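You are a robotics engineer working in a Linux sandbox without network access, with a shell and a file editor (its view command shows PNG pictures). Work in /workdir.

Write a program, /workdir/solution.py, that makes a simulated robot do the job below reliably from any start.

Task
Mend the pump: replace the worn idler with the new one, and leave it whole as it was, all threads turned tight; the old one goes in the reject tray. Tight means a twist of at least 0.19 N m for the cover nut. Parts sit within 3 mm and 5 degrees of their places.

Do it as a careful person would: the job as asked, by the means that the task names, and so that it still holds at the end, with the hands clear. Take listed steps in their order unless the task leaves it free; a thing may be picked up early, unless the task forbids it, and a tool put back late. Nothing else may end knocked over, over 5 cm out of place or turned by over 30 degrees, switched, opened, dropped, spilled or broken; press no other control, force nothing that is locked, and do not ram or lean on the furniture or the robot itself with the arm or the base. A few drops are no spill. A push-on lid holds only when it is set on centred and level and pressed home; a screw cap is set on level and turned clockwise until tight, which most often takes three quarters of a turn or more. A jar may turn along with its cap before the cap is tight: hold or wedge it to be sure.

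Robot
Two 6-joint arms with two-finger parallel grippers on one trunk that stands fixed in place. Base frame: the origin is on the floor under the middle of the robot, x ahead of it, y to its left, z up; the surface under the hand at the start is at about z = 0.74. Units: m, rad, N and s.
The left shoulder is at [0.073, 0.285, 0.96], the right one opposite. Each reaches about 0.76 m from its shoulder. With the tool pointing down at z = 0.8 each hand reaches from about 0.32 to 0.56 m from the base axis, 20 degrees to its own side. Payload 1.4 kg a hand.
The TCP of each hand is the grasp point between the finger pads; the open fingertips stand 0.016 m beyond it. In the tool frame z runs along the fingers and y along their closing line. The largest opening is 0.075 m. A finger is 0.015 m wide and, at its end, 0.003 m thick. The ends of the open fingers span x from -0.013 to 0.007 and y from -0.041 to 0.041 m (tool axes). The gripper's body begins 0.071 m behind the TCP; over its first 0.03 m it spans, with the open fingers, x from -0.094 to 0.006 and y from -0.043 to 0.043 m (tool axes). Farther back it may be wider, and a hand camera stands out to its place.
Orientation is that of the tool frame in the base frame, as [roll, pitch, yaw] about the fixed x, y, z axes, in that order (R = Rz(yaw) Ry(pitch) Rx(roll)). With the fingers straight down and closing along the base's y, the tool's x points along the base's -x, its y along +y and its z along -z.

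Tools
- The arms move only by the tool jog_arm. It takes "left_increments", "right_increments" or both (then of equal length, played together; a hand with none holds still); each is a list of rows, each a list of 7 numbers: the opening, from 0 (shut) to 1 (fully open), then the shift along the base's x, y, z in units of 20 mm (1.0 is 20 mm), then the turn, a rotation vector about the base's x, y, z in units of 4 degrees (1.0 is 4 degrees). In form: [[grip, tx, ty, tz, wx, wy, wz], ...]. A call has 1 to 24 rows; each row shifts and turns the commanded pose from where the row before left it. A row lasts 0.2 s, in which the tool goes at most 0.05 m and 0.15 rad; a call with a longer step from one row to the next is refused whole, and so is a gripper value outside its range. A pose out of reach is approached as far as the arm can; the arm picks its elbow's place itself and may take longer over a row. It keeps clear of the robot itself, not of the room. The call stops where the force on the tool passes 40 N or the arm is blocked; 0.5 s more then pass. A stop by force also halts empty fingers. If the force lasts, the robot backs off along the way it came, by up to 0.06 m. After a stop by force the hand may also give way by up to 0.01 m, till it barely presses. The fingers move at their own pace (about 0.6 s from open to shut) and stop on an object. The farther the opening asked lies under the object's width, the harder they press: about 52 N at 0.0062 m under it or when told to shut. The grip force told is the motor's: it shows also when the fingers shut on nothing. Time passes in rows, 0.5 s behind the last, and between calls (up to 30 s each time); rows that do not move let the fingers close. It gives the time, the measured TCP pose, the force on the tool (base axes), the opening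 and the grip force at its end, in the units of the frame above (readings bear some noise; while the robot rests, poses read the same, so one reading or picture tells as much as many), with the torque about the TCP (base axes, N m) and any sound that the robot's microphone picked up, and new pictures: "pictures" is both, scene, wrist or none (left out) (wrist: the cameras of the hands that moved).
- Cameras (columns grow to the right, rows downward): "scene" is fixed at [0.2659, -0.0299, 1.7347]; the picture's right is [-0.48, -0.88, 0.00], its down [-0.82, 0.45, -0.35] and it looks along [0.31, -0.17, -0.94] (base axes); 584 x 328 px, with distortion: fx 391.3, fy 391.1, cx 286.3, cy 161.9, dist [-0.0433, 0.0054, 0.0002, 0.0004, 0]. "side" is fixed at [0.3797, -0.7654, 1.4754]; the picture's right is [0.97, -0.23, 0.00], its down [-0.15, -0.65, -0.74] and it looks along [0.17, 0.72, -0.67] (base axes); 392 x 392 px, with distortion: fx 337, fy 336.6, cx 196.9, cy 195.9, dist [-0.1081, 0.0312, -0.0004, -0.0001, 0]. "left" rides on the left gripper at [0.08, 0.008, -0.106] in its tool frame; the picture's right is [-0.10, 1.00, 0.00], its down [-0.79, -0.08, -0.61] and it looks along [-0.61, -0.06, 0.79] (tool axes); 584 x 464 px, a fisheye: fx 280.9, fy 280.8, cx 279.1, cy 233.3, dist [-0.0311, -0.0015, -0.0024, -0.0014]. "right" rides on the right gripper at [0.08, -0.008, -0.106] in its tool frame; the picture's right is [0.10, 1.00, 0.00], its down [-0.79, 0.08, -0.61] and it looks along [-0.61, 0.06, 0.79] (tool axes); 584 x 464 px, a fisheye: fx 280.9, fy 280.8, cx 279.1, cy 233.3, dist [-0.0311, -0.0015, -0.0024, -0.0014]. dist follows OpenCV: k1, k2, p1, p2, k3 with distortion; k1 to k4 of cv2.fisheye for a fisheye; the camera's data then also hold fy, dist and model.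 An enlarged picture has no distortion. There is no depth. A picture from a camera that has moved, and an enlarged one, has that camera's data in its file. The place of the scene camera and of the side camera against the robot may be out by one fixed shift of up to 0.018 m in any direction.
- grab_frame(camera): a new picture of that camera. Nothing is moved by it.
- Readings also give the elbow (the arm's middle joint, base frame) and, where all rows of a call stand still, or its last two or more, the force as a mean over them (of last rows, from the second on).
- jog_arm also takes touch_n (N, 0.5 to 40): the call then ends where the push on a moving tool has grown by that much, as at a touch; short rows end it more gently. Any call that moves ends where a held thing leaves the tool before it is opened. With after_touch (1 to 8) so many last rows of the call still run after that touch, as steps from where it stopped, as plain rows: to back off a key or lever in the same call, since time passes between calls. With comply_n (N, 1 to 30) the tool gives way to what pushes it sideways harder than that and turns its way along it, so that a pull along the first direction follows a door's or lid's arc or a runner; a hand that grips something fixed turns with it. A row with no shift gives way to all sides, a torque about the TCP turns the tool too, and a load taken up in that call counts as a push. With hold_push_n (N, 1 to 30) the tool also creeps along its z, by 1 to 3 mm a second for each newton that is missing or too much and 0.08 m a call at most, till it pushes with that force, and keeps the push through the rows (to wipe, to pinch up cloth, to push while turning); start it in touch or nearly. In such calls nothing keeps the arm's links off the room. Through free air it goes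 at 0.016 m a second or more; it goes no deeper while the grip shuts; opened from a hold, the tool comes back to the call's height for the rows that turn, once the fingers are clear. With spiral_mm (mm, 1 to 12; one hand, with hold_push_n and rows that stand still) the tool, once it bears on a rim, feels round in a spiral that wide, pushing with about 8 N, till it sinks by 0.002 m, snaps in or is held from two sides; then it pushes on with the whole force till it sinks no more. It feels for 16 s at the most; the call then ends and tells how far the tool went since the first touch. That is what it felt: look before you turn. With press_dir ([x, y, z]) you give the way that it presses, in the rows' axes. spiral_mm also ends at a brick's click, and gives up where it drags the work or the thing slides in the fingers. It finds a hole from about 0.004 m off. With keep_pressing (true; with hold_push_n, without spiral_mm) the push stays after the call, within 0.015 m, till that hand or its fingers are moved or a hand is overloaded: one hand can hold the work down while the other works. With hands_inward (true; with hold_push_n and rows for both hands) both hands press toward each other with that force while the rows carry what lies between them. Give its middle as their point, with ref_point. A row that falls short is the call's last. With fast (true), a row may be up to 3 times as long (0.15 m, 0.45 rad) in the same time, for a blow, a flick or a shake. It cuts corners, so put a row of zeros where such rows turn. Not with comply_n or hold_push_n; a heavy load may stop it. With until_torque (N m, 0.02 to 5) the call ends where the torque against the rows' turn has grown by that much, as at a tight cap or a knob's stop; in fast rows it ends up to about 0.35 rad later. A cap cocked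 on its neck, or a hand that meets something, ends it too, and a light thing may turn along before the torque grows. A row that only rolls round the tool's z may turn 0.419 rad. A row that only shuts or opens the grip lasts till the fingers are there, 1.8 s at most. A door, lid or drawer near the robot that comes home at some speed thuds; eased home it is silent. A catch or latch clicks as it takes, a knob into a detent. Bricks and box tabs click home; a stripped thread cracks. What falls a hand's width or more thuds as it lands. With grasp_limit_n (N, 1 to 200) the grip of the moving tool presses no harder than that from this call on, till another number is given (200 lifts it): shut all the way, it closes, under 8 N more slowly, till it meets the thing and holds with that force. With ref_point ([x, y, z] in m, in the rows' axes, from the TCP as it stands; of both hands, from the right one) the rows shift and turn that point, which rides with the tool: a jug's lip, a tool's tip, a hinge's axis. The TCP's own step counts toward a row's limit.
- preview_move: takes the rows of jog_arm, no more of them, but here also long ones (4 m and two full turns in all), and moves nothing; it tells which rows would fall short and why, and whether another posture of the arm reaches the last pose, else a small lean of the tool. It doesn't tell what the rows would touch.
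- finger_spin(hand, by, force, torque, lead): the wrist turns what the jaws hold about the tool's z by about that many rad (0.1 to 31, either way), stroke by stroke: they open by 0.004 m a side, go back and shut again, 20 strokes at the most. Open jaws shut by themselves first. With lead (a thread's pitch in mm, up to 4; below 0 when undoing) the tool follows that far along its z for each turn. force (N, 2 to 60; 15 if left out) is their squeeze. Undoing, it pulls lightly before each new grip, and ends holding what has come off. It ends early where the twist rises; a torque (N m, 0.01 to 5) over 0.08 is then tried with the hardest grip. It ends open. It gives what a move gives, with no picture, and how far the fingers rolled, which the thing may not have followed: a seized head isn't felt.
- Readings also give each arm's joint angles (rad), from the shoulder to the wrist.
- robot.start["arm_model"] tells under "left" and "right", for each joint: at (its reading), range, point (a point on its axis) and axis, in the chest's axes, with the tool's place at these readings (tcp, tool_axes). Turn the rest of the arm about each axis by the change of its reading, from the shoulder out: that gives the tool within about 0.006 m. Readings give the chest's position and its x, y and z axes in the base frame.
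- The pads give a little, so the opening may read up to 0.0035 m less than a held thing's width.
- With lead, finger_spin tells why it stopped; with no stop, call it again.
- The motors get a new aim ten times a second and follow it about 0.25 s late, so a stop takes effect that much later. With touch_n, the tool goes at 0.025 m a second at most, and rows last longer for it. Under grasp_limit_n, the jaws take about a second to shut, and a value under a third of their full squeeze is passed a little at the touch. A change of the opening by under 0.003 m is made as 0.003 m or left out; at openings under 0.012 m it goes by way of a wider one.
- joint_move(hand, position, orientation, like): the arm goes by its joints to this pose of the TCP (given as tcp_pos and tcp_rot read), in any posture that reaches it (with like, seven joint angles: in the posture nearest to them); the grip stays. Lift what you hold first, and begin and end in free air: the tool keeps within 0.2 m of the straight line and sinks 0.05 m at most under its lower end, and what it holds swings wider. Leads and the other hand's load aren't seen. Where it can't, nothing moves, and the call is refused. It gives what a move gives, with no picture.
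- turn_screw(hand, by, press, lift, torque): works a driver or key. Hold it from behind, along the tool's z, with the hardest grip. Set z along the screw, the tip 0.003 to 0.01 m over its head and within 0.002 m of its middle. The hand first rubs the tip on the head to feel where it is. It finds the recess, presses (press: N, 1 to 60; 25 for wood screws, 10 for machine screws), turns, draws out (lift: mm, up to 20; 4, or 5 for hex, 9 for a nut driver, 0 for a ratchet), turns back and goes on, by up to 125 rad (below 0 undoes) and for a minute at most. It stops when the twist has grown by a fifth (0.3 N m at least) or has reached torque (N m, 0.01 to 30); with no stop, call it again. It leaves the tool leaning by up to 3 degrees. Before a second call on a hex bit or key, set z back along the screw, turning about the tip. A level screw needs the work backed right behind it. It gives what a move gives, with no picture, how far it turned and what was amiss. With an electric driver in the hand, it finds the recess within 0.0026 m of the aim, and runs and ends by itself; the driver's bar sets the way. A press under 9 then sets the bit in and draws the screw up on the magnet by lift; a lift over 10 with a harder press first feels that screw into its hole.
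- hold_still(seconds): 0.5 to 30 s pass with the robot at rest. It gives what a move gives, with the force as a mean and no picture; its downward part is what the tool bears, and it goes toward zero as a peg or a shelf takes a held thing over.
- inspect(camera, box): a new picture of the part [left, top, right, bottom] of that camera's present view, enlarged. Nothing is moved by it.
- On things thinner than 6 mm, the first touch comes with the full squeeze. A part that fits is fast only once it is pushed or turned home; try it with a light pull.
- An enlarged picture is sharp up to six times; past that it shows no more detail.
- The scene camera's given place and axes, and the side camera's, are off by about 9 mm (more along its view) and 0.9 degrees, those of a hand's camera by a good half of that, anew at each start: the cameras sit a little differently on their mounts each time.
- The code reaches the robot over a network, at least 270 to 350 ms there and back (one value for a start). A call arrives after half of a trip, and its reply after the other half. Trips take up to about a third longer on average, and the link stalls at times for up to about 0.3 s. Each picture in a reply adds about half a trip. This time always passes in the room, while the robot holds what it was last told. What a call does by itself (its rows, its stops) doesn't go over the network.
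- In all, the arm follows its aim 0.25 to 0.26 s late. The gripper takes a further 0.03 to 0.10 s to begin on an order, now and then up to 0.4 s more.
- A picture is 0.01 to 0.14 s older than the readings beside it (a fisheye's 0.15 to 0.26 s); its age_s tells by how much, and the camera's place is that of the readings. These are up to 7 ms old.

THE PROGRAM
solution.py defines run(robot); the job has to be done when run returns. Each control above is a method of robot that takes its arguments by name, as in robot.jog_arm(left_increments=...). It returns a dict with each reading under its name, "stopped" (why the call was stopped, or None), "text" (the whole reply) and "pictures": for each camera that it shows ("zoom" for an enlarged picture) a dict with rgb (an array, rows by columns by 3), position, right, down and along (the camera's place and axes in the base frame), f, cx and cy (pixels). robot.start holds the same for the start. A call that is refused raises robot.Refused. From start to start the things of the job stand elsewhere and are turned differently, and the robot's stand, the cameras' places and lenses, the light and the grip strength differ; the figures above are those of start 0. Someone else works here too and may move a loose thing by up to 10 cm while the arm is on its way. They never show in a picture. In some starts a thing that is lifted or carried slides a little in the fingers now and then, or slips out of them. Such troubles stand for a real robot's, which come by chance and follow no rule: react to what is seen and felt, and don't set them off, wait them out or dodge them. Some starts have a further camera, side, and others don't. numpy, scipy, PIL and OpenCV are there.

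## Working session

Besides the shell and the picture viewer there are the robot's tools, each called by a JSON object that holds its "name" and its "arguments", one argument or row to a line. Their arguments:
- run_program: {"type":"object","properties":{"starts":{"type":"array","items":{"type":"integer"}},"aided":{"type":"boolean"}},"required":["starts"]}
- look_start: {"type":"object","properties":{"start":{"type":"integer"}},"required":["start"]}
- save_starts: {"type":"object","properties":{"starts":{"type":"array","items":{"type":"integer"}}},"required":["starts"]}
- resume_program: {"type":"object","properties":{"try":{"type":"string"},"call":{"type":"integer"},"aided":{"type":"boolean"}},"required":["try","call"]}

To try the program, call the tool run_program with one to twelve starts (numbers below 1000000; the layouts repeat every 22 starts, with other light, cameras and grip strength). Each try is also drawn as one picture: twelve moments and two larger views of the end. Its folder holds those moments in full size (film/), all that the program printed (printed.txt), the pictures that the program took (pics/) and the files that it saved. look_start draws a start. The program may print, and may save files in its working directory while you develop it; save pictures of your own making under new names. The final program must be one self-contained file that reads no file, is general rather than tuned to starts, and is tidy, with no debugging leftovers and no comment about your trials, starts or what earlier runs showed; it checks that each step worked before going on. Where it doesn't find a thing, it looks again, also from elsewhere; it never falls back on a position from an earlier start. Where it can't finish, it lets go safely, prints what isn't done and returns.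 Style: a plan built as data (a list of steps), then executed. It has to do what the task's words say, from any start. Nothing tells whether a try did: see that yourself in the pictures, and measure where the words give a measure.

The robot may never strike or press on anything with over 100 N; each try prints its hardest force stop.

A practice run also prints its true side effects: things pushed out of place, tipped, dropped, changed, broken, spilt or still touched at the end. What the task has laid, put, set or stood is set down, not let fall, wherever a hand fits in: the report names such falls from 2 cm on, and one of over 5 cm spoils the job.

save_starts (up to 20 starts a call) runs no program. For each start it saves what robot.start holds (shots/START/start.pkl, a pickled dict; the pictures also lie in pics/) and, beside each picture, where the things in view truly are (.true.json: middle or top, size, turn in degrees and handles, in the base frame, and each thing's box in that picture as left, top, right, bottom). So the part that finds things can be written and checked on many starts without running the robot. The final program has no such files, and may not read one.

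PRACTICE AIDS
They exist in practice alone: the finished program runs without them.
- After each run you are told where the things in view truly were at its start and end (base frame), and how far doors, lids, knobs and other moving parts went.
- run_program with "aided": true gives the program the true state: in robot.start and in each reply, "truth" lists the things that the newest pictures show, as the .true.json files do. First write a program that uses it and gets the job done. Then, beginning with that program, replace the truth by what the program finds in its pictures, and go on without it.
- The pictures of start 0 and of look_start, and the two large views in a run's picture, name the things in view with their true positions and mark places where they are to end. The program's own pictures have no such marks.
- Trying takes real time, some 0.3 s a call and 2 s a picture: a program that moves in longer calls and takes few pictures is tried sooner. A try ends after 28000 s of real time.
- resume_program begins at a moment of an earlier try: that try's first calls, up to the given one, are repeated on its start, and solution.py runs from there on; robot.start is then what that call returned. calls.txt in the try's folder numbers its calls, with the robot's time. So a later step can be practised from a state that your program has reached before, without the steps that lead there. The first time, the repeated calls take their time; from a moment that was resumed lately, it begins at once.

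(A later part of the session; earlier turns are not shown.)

```bash
cd /workdir && ls -la . src dev runs && cat src/a_geometry.py src/b_shapes.py
```

```text
.:
total 72
drwxr-xr-x  9 agent agent  4096 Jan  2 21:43 .
drwxr-xr-x 22 root  root   4096 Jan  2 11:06 ..
drwxr-xr-x  3 agent agent  4096 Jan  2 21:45 dev
drwxr-xr-x  3 agent agent  4096 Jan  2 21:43 old
drwxr-xr-x  2 agent agent  4096 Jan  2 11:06 pics
drwxr-xr-x 11 agent agent  4096 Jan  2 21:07 runs
drwxr-xr-x 28 agent agent  4096 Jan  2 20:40 shots
-rw-r--r--  1 agent agent 32523 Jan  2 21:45 solution.py
drwxr-xr-x  2 agent agent  4096 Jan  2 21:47 src
drwxr-xr-x  3 agent agent  4096 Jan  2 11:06 start0

dev:
total 5756
drwxr-xr-x 3 agent agent    4096 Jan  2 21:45 .
drwxr-xr-x 9 agent agent    4096 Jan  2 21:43 ..
drwxr-xr-x 2 agent agent    4096 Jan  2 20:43 __pycache__
-rw-r--r-- 1 agent agent    1872 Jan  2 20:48 ba.py
-rw-r--r-- 1 agent agent    3501 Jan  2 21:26 ba2.py
-rw-r--r-- 1 agent agent     334 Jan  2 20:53 build.py
-rw-r--r-- 1 agent agent   32525 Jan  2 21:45 core.py
-rw-r--r-- 1 agent agent    4066 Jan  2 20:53 e1.py
-rw-r--r-- 1 agent agent    1708 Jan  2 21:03 e2.py
-rw-r--r-- 1 agent agent    2055 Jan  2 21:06 e3.py
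-rw-r--r-- 1 agent agent    5412 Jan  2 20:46 fit0.py
-rw-r--r-- 1 agent agent    1040 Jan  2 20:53 harness.py
-rw-r--r-- 1 agent agent     542 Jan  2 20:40 lay.py
-rw-r--r-- 1 agent agent     936 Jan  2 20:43 lib0.py
-rw-r--r-- 1 agent agent 3151217 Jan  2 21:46 m1.png
-rw-r--r-- 1 agent agent 2587677 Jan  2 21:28 m2.png
-rw-r--r-- 1 agent agent     585 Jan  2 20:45 mosaic.py
-rw-r--r-- 1 agent agent     762 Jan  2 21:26 open_C.pkl
-rw-r--r-- 1 agent agent     268 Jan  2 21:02 show.py
-rw-r--r-- 1 agent agent    1227 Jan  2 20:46 t1.py
-rw-r--r-- 1 agent agent    1090 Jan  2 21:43 t10.py
-rw-r--r-- 1 agent agent    1353 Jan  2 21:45 t11.py
-rw-r--r-- 1 agent agent    1773 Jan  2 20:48 t2.py
-rw-r--r-- 1 agent agent     623 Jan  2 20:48 t3.py
-rw-r--r-- 1 agent agent    1788 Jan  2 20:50 t4.py
-rw-r--r-- 1 agent agent     653 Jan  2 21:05 t5.py
-rw-r--r-- 1 agent agent     895 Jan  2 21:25 t6.py
-rw-r--r-- 1 agent agent    1219 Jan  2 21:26 t7.py
-rw-r--r-- 1 agent agent    2609 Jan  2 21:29 t8.py
-rw-r--r-- 1 agent agent     923 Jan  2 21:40 t9.py
-rw-r--r-- 1 agent agent    2685 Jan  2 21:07 x0.py

runs:
total 44
drwxr-xr-x 11 agent agent 4096 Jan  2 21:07 .
drwxr-xr-x  9 agent agent 4096 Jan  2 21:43 ..
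drwxr-xr-x  4 agent agent 4096 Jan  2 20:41 003_start2
drwxr-xr-x  4 agent agent 4096 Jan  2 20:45 004_start0
drwxr-xr-x  4 agent agent 4096 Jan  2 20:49 005_start0
drwxr-xr-x  4 agent agent 4096 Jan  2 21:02 006_start0
drwxr-xr-x  4 agent agent 4096 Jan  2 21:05 007_start3
drwxr-xr-x  4 agent agent 4096 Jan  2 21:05 007_start7
drwxr-xr-x  4 agent agent 4096 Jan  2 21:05 007_start9
drwxr-xr-x  3 agent agent 4096 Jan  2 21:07 008_start0
drwxr-xr-x  4 agent agent 4096 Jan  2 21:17 009_start0

src:
total 68
drwxr-xr-x 2 agent agent  4096 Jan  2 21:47 .
drwxr-xr-x 9 agent agent  4096 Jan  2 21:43 ..
-rw-r--r-- 1 agent agent  1890 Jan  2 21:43 a_geometry.py
-rw-r--r-- 1 agent agent  8592 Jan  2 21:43 b_shapes.py
-rw-r--r-- 1 agent agent 13458 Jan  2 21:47 c_vision.py
-rw-r--r-- 1 agent agent 10717 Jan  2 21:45 d_arm.py
-rw-r--r-- 1 agent agent 16185 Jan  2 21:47 e_job.py
"""Mends the pump: takes it apart, swaps the worn idler for the new one and builds it up again.

The right arm does the work. All poses are kept in the pump's frame: its origin lies on the bench under the pump's
middle, x runs from the driving gear to the idler and z up. The hand's camera finds each thing by its edges.
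"""
import cv2
import numpy as np
from scipy.spatial.transform import Rotation

MM = 1e-3
DEG = np.pi / 180
TURN = 2 * np.pi
HERE = np.eye(4)
inv = np.linalg.inv
norm = np.linalg.norm


class Trouble(Exception):
    """A step did not work out."""


# ---------------------------------------------------------------- geometry

def rot(vector):
    return cv2.Rodrigues(np.array(vector, float))[0]


def rvec(matrix):
    return Rotation.from_matrix(matrix[:3, :3]).as_rotvec()


def pose(rotation=np.eye(3), place=(0, 0, 0)):
    out = np.eye(4)
    out[:3, :3], out[:3, 3] = rotation, place
    return out


def at(x=0.0, y=0.0, z=0.0, yaw=0.0):
    """An upright pose, given in millimetres and radians."""
    return pose(rot([0, 0, yaw]), np.array([x, y, z]) * MM)


def apply(frame, points):
    return points @ frame[:3, :3].T + frame[:3, 3]


def gap(here, there):
    """The shift and the turn that lead from one pose to another, in their common axes."""
    return np.concatenate([there[:3, 3] - here[:3, 3], rvec(there[:3, :3] @ here[:3, :3].T)])


def moved(frame, step):
    return pose(rot(step[3:]) @ frame[:3, :3], frame[:3, 3] + step[:3])


def raised(frame, height):
    return pose(frame[:3, :3], frame[:3, 3] + [0, 0, height])


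def yaw_of(frame):
    return np.arctan2(frame[1, 0] - frame[0, 1] * np.sign(frame[2, 2]),
                      frame[0, 0] + frame[1, 1] * np.sign(frame[2, 2]))


def tilt_of(frame):
    return np.arccos(np.clip(frame[2, 2], -1, 1))


def wrap(angle, period=TURN):
    return (angle + period / 2) % period - period / 2


# ---------------------------------------------------------------- shapes (millimetres)

def line(corners, z=None, step=2.0, closed=False):
    """Points and directions along a polyline, at the height z if its corners are plane."""
    corners = np.array(corners, float)
    if z is not None:
        corners = np.c_[corners, np.full(len(corners), z)]
    out = []
    for a, b in zip(corners if closed else corners[:-1], np.roll(corners, -1, 0)):
        n = max(1, round(norm(b - a) / step))
        share = (np.arange(n)[:, None] + 1) / (n + 1)
        out.append(np.c_[a + share * (b - a), np.tile((b - a) / norm(b - a), (n, 1))])
    return np.vstack(out)


def ring(x, radius, z, step=1.5):
    n = round(TURN * radius / step)
    c, s = np.cos(np.arange(n) * TURN / n), np.sin(np.arange(n) * TURN / n)
    return np.c_[x + radius * c, radius * s, np.full(n, z), -s, c, np.zeros(n)]


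def oval(half_x, half_y, radius, z, step=2.5):
    """The outline of a rectangle with round corners."""
    a, b = half_x - radius, half_y - radius
    arcs = ring(0, radius, z, step)
    arcs[:, :2] += np.where(arcs[:, :2] < 0, -1, 1) * [a, b]
    sides = [line([(-a, s * half_y), (a, s * half_y)], z, step) for s in (1, -1) if a > 1]
    sides += [line([(s * half_x, -b), (s * half_x, b)], z, step) for s in (1, -1) if b > 1]
    return np.vstack([arcs] + sides)


def hexagon(x, y, radius, z):
    angles = (30 + 60 * np.arange(6)) * DEG
    return line(np.c_[x + radius * np.cos(angles), y + radius * np.sin(angles)], z, closed=True)


def teeth(z):
    flank = np.array([(13.9, 1.72), (15.5, 2.04), (17.3, 2.05), (19.2, 1.15), (20.8, 0.2)])
    tooth = np.vstack([flank * [1, -1], flank[::-1]])
    return line(np.vstack([tooth @ rot([0, 0, k * TOOTH])[:2, :2].T for k in range(12)]), z, closed=True)


def between(edges, low, high):
    """The part of some edges that lies between two values of x."""
    return edges[(edges[:, 0] > low) & (edges[:, 0] < high)]


def post(x, radius, low, high):
    return x, 0, radius, radius, radius, low, high


class Shape:
    """A rigid thing as its visible edges, the blocks that it fills, and the round posts that show an outline.

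    A block is (x, y, half length, half width, corner radius, bottom, top). The shape looks the same after a turn
    by `period`, which is zero for a round one; `marks` are the edges that show a turn where few of them do."""

    def __init__(self, edges, blocks, posts=(), period=TURN, marks=()):
        edges = np.vstack([*edges, *marks])
        self.points, self.directions = edges[:, :3] * MM, edges[:, 3:]
        self.blocks = np.array([*blocks, *posts], float) * MM
        self.posts = np.array(posts, float).reshape(-1, 7) * MM
        self.period = period
        self.marks = Shape(marks, [*blocks, *posts], period=period) if marks else None
        b = self.blocks
        self.low = np.r_[(b[:, :2] - b[:, 2:4]).min(0), b[:, 5].min()]
        self.high = np.r_[(b[:, :2] + b[:, 2:4]).max(0), b[:, 6].max()]

    def outline(self, eye):
        """Edge points and their directions as seen from a point in the shape's frame."""
        points, directions = [self.points], [self.directions]
        for x, y, radius, _, _, low, high in self.posts:
            heights = np.arange(low + MM, high - 0.5 * MM, 1.5 * MM)
            away = eye[:2] - [x, y]
            if norm(away) > max(2 * radius, 0.25 * abs(eye[2] - high)):
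                for side in (1, -1):
                    a = np.arctan2(away[1], away[0]) + side * np.arccos(radius / norm(away))
                    points.append(np.c_[np.tile([x + radius * np.cos(a), y + radius * np.sin(a)],
                                                (len(heights), 1)), heights])
                    directions.append(np.tile([0.0, 0.0, 1.0], (len(heights), 1)))
        return np.vstack(points), np.vstack(directions)

    def holds(self, points, margin):
        """Which points lie inside the shape, widened by a margin."""
        inside = np.zeros(len(points), bool)
        near = np.flatnonzero(((points > self.low - margin) & (points < self.high + margin)).all(1))
        p = points[near]
        for x, y, half_x, half_y, radius, low, high in self.blocks if len(near) else ():
            dx = np.maximum(abs(p[:, 0] - x) - half_x + radius, 0)
            dy = np.maximum(abs(p[:, 1] - y) - half_y + radius, 0)
            inside[near] |= (np.hypot(dx, dy) < radius + margin) & (p[:, 2] > low) & (p[:, 2] < high)
        return inside

    def hull(self):
        """Points round the shape's bottom and top."""
        rims = [oval(*block[2:5] / MM, z / MM, 6)[:, :3] * MM + [*block[:2], 0]
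                for block in self.blocks for z in block[5:]]
        return np.vstack(rims)


class Hand(Shape):
    """The gripper at a given opening, in the tool frame."""

    OUTLINE = np.array([(5, 17.5, -35), (4.85, 7.63, -10.9), (5, 2.8, 16), (5, 0.07, 16), (-7.44, 0, 16),
                        (-33.6, 0.82, -15)])

    def __init__(self, opening):
        self.half = opening / 2 / MM
        edges = [line((self.OUTLINE + [0, self.half, 0]) * [1, side, 1], step=1.2) for side in (1, -1)]
        super().__init__(edges, [(-44, 0, 50, 90, 1, -100, 16)])

    @staticmethod
    def finger(z):
        """A finger's back edge and its thickness at a height."""
        return -7.5 + 0.85 * (z - 16), np.interp(z, [-71, -35, -10.9, 16], [34, 17.5, 7.6, 2.8])

    def holds(self, points, margin):
        """Which points the hand hides."""
        x, y, z = points.T / MM
        y, (back, thickness), blur = abs(y) - self.half, self.finger(z), 0.8
        finger = ((z < 16 + blur) & (z > -71) & (x < 5 + blur) & (x > back - blur)
                  & (y > -blur) & (y < thickness + blur))
        return finger | ((z < -60) & (z > -100) & (x < 8) & (x > -95) & (y < 50))

    def hull(self):
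        """Points on the fingers, under the gripper's body and round the camera."""
        points = []
        for z in np.arange(16, -71, -4.5):
            back, thickness = self.finger(z)
            points += [(x, side * (self.half + y), z) for x in np.linspace(back, 5, int(2.5 - back / 6))
                       for y in (0, thickness) for side in (1, -1)]
        points += [(x, y, -67) for x in range(-96, 10, 7) for y in range(-45, 46, 9)]
        points += [(80 + x, y - 8, z) for x in range(-24, 25, 8) for y in range(-24, 25, 8) for z in (-90, -130)]
        return np.array(points, float) * MM


TOOTH = TURN / 12
STUD_X, AXLE_X = 58, 18
FLOOR_Z, DECK_Z, COVER_TOP_Z, STUD_TOP_Z, PULLEY_Z, SHAFT_TOP_Z = 24, 42, 56, 63, 82, 99.4

BASE = Shape(
    [oval(85.1, 50.1, 10.5, 9.7), oval(83.1, 48.1, 8.5, 12), oval(71.5, 28.6, 28.6, 42.1),
     line([(-62.1, -46.65), (-15.9, -46.65), (-15.9, -35.35), (-62.1, -35.35)], 12, closed=True),
     between(ring(AXLE_X, 21.76, 42.1), 1, 50), between(ring(-AXLE_X, 21.76, 42.1), -50, -1),
     ring(STUD_X, 3, STUD_TOP_Z, 1), ring(-STUD_X, 3, STUD_TOP_Z, 1),
     ring(-AXLE_X, 7, 81.1), ring(-AXLE_X, 3.8, SHAFT_TOP_Z, 1)]
    + [hexagon(a * 72, b * 38, 5.55, 16.6) for a in (1, -1) for b in (1, -1)],
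    [(0, 0, 85, 50, 10, 0, 9.7), (0, 0, 72, 29, 29, 0, 41.8), (0, 0, 6.5, 51, 1, 20, 35), (0, 0, 10, 37, 1, 16, 38)],
    [post(-AXLE_X, 7, DECK_Z, 81), post(-AXLE_X, 5, 81, 98.5), post(STUD_X, 3.85, 50, 62), post(-STUD_X, 3.85, 50, 62)])
DRIVE = Shape([teeth(17.9), line([(6.5, -1.6, 59), (6.5, -1.6, 72)], step=0.5),
               line([(6.5, 1.6, 59), (6.5, 1.6, 72)], step=0.5)], [post(0, 14, 0, 17.5)])
COVER = Shape(
    [oval(72.1, 29.1, 29.1, 13)] + [ring(x, 5.27, 14.1) for x in (STUD_X, -STUD_X)]
    + [ring(x, radius, 21.1) for x in (AXLE_X, -AXLE_X) for radius in (11.39, 7.8)],
    [(0, 0, 72, 29, 29, 0, 12.8)], [post(x, 12, 14, 20.5) for x in (AXLE_X, -AXLE_X)], period=TURN / 2)
NUT = Shape([ring(0, 12.2, 21, 1), ring(0, 4.97, 21, 0.8), ring(0, 13, 10, 1.5)],
            [post(0, 12.8, 10, 20.5), post(0, 7.5, 0, 10)], period=0)
PULLEY = Shape(
    [ring(0, 25.6, 15.1), ring(0, 26, 13.7), ring(0, 26, 3.1), ring(0, 10.87, 16),
     between(ring(0, 5.64, 16, 1), -6, 4.6)],
    [post(0, 25.5, 13.5, 15), post(0, 25.5, 0, 3), post(0, 18, 0, 15.5)],
    marks=[line([(5.2, -2.6), (7.45, -2.6), (7.45, 2.6), (5.2, 2.6)], 16, 0.4)])
IDLER = Shape([teeth(17.9), ring(0, 6, 40.2, 1)], [post(0, 20.5, 0, 17.5)], [post(0, 6.95, 18, 39)], period=TOOTH)
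TRAY = Shape([oval(65, 50, 12, 28), oval(62, 47, 9, 28)],
             [(0, 0, 65, 50, 12, 0, 4)] + [(s * 63.5, 0, 2, 48, 1, 0, 27) for s in (1, -1)]
             + [(0, s * 48.5, 63, 2, 1, 0, 27) for s in (1, -1)], period=TURN / 2)
```

```bash
cd /workdir && cat src/c_vision.py
```

```text
# ---------------------------------------------------------------- seeing

RAY_STEPS = np.r_[0.7, 1.3, 2, 3, np.arange(4.5, 100, 2), np.arange(100, 330, 4)] * MM


def grid(span, cell, height=0.0):
    """A square of points round the origin: rows run along y, columns along x."""
    x, y = np.meshgrid(*[np.arange(-span, span + 1) * cell] * 2)
    return np.stack([x, y, np.full_like(x, height)], -1)


class View:
    """A picture with its lens. `camera` is the camera's pose as the robot gives it."""

    def __init__(self, picture):
        self.rgb = np.asarray(picture["rgb"])
        self.focal = np.array([picture["f"], picture.get("fy", picture["f"])])
        self.centre = np.array([picture["cx"], picture["cy"]])
        self.fisheye = picture["dist"] if picture.get("model") == "fisheye" else None
        axes = np.c_[picture["right"], picture["down"], picture["along"]]
        self.camera = pose(Rotation.from_matrix(axes).as_matrix(), picture["position"])
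        self.size = np.array(self.rgb.shape[1::-1])
        self.blurred = {}

    def pixels(self, points):
        """Where points, given in the camera's frame, show."""
        if self.fisheye is None:
            return points[..., :2] / np.maximum(points[..., 2:], 1e-3) * self.focal + self.centre
        r = np.maximum(norm(points[..., :2], axis=-1, keepdims=True), 1e-9)
        t = np.minimum(np.arctan2(r, points[..., 2:]), 1.5)
        bent = t * (1 + sum(k * t ** (2 * i + 2) for i, k in enumerate(self.fisheye)))
        return points[..., :2] / r * bent * self.focal + self.centre

    def smooth(self, sigma):
        if sigma not in self.blurred:
            self.blurred[sigma] = cv2.GaussianBlur(16 * np.sqrt(self.rgb.astype(np.float32) + 10), (0, 0), sigma)
        return self.blurred[sigma]

    def sample(self, pixels, sigma):
        pixels = pixels.astype(np.float32)
        return cv2.remap(self.smooth(sigma), pixels[..., 0], pixels[..., 1], cv2.INTER_CUBIC,
                         borderMode=cv2.BORDER_REPLICATE)

    def from_above(self, frame, span, cell, height=0.0):
        """The picture of a level grid over the origin of `frame`."""
        pixels = self.pixels(apply(frame, grid(span, cell, height)))
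        return self.sample(pixels, max(0.5, round(0.4 * cell * self.focal[0] / norm(frame[:3, 3]), 1)))

    def project(self, frame, points, directions):
        """Pixels and unit normals of edge points."""
        pixels = self.pixels(apply(frame, points))
        along = self.pixels(apply(frame, points + 0.1 * MM * directions)) - pixels
        along /= np.maximum(norm(along, axis=1, keepdims=True), 1e-9)
        return pixels, np.c_[along[:, 1], -along[:, 0]]

    def nearest_edges(self, pixels, normals, reach, sigma):
        """For each pixel, the distance along its normal to the likeliest edge, and that edge's contrast."""
        steps = np.arange(-2.5 * reach - 2, 2.5 * reach + 2.01, 0.5)
        profile = self.sample(pixels[:, None] + normals[:, None] * steps[:, None], sigma)
        slope, steps = norm(profile[:, 2:] - profile[:, :-2], axis=2), steps[2:-2]
        before, here, after = slope[:, :-2], slope[:, 1:-1], slope[:, 2:]
        merit = ((here > before) & (here >= after)) * np.sqrt(here) * np.exp(-0.5 * (steps / reach) ** 2)
        best = np.arange(len(pixels)), merit.argmax(1)
        bend = np.minimum(before[best] - 2 * here[best] + after[best], -1e-6)
        offsets = steps[best[1]] + np.clip(0.25 * (before[best] - after[best]) / bend, -0.5, 0.5)
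        return offsets, np.where(merit[best] > 0, here[best], 0)


class Match:
    """The pose of a thing in the camera's frame, with the share and the number of its edge points that were seen."""

    def __init__(self, frame, support=0.0, count=0):
        self.frame, self.support, self.count = frame, support, count


def placed(bodies, frame):
    """Bodies are pairs of a shape and its pose; this gives them in another frame."""
    return [(shape, frame @ place) for shape, place in bodies]


def edges_of(bodies, eye):
    """The edge points of bodies and their directions."""
    outlines = [(shape.outline(apply(inv(place), eye)), place) for shape, place in bodies]
    return (np.vstack([apply(place, points) for (points, _), place in outlines]),
            np.vstack([directions @ place[:3, :3].T for (_, directions), place in outlines]))


def unhidden(points, eye, bodies):
    """Which points can be seen from `eye` past some bodies."""
    distance = norm(eye - points, axis=1)[:, None]
    share = np.minimum(RAY_STEPS, distance - 50 * MM) / distance
    rays = (points[:, None] + share[..., None] * (eye - points)[:, None]).reshape(-1, 3)
    hidden = np.zeros(len(rays), bool)
    for shape, place in bodies:
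        hidden |= shape.holds(apply(inv(place), rays), -0.25 * MM)
    return ~hidden.reshape(len(points), len(RAY_STEPS)).any(1)


def in_sight(view, bodies, others, spare=0):
    """The edges of `bodies` that neither they nor `others` hide. All are in the camera's frame."""
    eye = np.zeros(3)
    points, directions = edges_of(bodies, eye)
    pixels = view.pixels(points)
    shown = ((pixels > 3 - spare) & (pixels < view.size - 4 + spare)).all(1)
    shown[shown] = unhidden(points[shown], eye, [body for body in bodies if type(body[0]) is Shape] + others)
    return points[shown], directions[shown]


def edge_field(image):
    """Per pixel, the direction of the edge there as a doubled angle, with a length that nears one on clear edges."""
    gx, gy = (cv2.Sobel(image, -1, *order) / 8 for order in ((1, 0), (0, 1)))
    xx, yy, xy = (gx * gx).sum(2), (gy * gy).sum(2), (gx * gy).sum(2)
    return np.stack([xx - yy, 2 * xy], -1) / (np.sqrt(xx + yy)[..., None] + 2.5) ** 2


def stencil(cells, normals, size):
    """The edge field that points with these normals would leave in a picture of that size."""
    out = np.zeros((size[1], size[0], 2), np.float32)
    doubled = np.c_[normals[:, 0] ** 2 - normals[:, 1] ** 2, 2 * normals[:, 0] * normals[:, 1]]
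    np.add.at(out, (cells[:, 1], cells[:, 0]), doubled)
    return out


def search(view, bodies, frame, reach, cell, yaws, keep=1, allowed=None):
    """The likeliest poses of a group of bodies that stands level within `reach` of the origin of `frame`.

    `frame` is in the camera's frame. The poses are given in `frame`, at places that `allowed` does not rule out."""
    zenith = np.array([0, 0, 2.0])
    points, directions = edges_of(bodies, zenith)
    shown = unhidden(points, zenith, bodies)
    points, normals = points[shown], np.cross(directions[shown], [0, 0, 1])
    size, span = int(norm(points[:, :2], axis=1).max() / cell) + 2, int(reach / cell)
    levels = np.round(points[:, 2] / (3 * cell))
    fields = {level: edge_field(view.from_above(frame, size + span, cell, points[levels == level, 2].mean()))
              for level in set(levels)}
    scores = []
    for yaw in yaws:
        turn = rot([0, 0, yaw]).T
        cells, turned = np.round((points @ turn)[:, :2] / cell).astype(int) + size, normals @ turn
        scores.append(sum(cv2.matchTemplate(field, stencil(cells[levels == level], turned[levels == level],
                                                           [2 * size + 1] * 2), cv2.TM_CCORR)
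                          for level, field in fields.items()) / len(points))
    best, which, found = np.max(scores, 0), np.argmax(scores, 0), []
    if allowed:
        best[~allowed(grid(span, cell))] = -1
    while len(found) < keep and best.max() > -1:
        row, column = np.unravel_index(best.argmax(), best.shape)
        found.append(at((column - span) * cell / MM, (row - span) * cell / MM, 0, yaws[which[row, column]]))
        cv2.circle(best, (int(column), int(row)), size, -1, -1)
    return found


def sweep(view, bodies, others, frames, reach):
    """Slides each of the poses `frames` over the picture by up to `reach` pixels; returns the one that fits best."""
    cell = 2
    span = int(reach / cell) + 1
    field = np.pad(edge_field(view.smooth(2.0))[::cell, ::cell], [(2 * span + 2,) * 2] * 2 + [(0, 0)])
    results = [(-np.inf, frames[0])]
    for frame in frames:
        points, directions = in_sight(view, placed(bodies, frame), others, reach)
        if len(points) >= 20:
            pixels, normals = view.project(HERE, points, directions)
            size = np.array(field.shape[1::-1]) - 2 * span
            score = cv2.matchTemplate(field, stencil(np.round(pixels / cell).astype(int) + span + 2, normals, size),
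                                      cv2.TM_CCORR)
            shift = (np.array(np.unravel_index(score.argmax(), score.shape))[::-1] - span) * cell
            middle = points.mean(0)
            aim = middle + np.r_[shift / view.focal, 0] * middle[2]
            swing = pose(rot(np.cross(middle / norm(middle), aim / norm(aim))))
            results.append((score.max() / len(points), swing @ frame))
    return max(results, key=lambda result: result[0])[1]


def spin(view, shape, others, frame, yaws):
    """The one of these turns about its own z that lays a shape's edges best on those of the picture."""
    def contrast(yaw):
        points, directions = in_sight(view, [(shape, frame @ at(yaw=yaw))], others)
        if not len(points):
            return 0
        pixels, normals = view.project(HERE, points, directions)
        sides = view.sample(pixels[:, None] + normals[:, None] * np.array([[-1.5], [1.5]]), 1.0)
        return np.sqrt(norm(sides[:, 1] - sides[:, 0], axis=1)).mean()

    return frame @ at(yaw=max(yaws, key=contrast))


def refine(view, bodies, others, frame, slack, prior=None, reaches=(5, 3, 2, 1.5, 1.2)):
    """Pulls a group of bodies onto the edges of the picture.

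    `frame` is the group's pose in the camera's frame, and `slack` tells how far it may lie from `prior`: three
    shifts and three turns, in the group's own axes."""
    prior = frame if prior is None else prior
    stiffness = np.diag(0.5 / np.asarray(slack, float) ** 2)
    for stage, reach in enumerate(reaches):
        if stage % 2 == 0:
            points, directions = in_sight(view, placed(bodies, frame), others)
            points, directions = apply(inv(frame), points), directions @ frame[:3, :3]
        if len(points) < 20:
            return Match(frame)
        for _ in range(2):
            pixels, normals = view.project(frame, points, directions)
            offsets, contrast = view.nearest_edges(pixels, normals, reach, 1.6 if reach > 2 else 1.0)
            jacobian = np.stack([((view.pixels(apply(frame @ moved(HERE, 1e-5 * e), points)) - pixels)
                                  * normals).sum(1) / 1e-5 for e in np.eye(6)], 1)
            drift, step = gap(inv(frame) @ prior, HERE), np.zeros(6)
            for _ in range(4):
                weight = contrast / (contrast + 8) / (1 + ((offsets - jacobian @ step) / (0.4 * reach)) ** 2)
                step = np.linalg.solve(jacobian.T @ (jacobian * weight[:, None]) + stiffness,
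                                       jacobian.T @ (weight * offsets) - stiffness @ drift)
            frame = frame @ moved(HERE, step)
    found = (abs(offsets - jacobian @ step) < 1) & (contrast > 3)
    return Match(frame, found.mean(), found.sum())


def follow(view, bodies, others, guess, slack, reach):
    """Finds a group of bodies near a guessed pose, or up to `reach` pixels from it."""
    starts = guess, sweep(view, bodies, others, [guess], reach)
    return max((refine(view, bodies, others, start, slack, guess) for start in starts), key=lambda match: match.count)


def grown(mask, cells):
    return cv2.dilate(mask.astype(np.uint8), cv2.getStructuringElement(cv2.MORPH_ELLIPSE, (2 * cells + 1,) * 2)) > 0


class Bench:
    """A map of where the bench was last seen bare, and where something unknown stood on it."""

    CELL, SPAN = 5 * MM, 80

    def __init__(self):
        self.cells = grid(self.SPAN, self.CELL)
        self.bare = np.zeros(self.cells.shape[:2], bool)
        self.strange = self.bare.copy()

    def update(self, view, camera, known):
        points = apply(inv(camera), self.cells.reshape(-1, 3))
        pixels = view.pixels(points)
        shown = ((pixels > 2) & (pixels < view.size - 3)).all(1) & (norm(pixels - view.centre, axis=1) < 270)
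        shown &= norm(points, axis=1) < 2 * camera[2, 3]
        shown[shown] = unhidden(points[shown], np.zeros(3), known)
        shown = ~grown(~shown.reshape(self.bare.shape), 1)
        colour = view.from_above(inv(camera), self.SPAN, self.CELL)
        light = colour.sum(2)
        hue = colour / light[..., None]
        odd = ((norm(hue - np.median(hue[shown], 0), axis=2) > 0.022)
               | (abs(np.log(light / np.median(light[shown]))) > 0.3))
        self.bare[shown], self.strange[shown] = ~odd[shown], odd[shown]

    def lookup(self, layer, points):
        index = np.clip(np.round(points[..., :2] / self.CELL).astype(int) + self.SPAN, 0, 2 * self.SPAN)
        return layer[index[..., 1], index[..., 0]]

    def clearance(self, bodies):
        """For each cell, the distance to the nearest one that is not bare or that one of these bodies stands on."""
        free = self.bare.copy()
        for shape, place in bodies:
            free &= ~shape.holds(apply(inv(place), self.cells.reshape(-1, 3) + [0, 0, place[2, 3] + MM]),
                                 self.CELL).reshape(free.shape)
        return cv2.distanceTransform(free.astype(np.uint8), cv2.DIST_L2, 5) * self.CELL
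```

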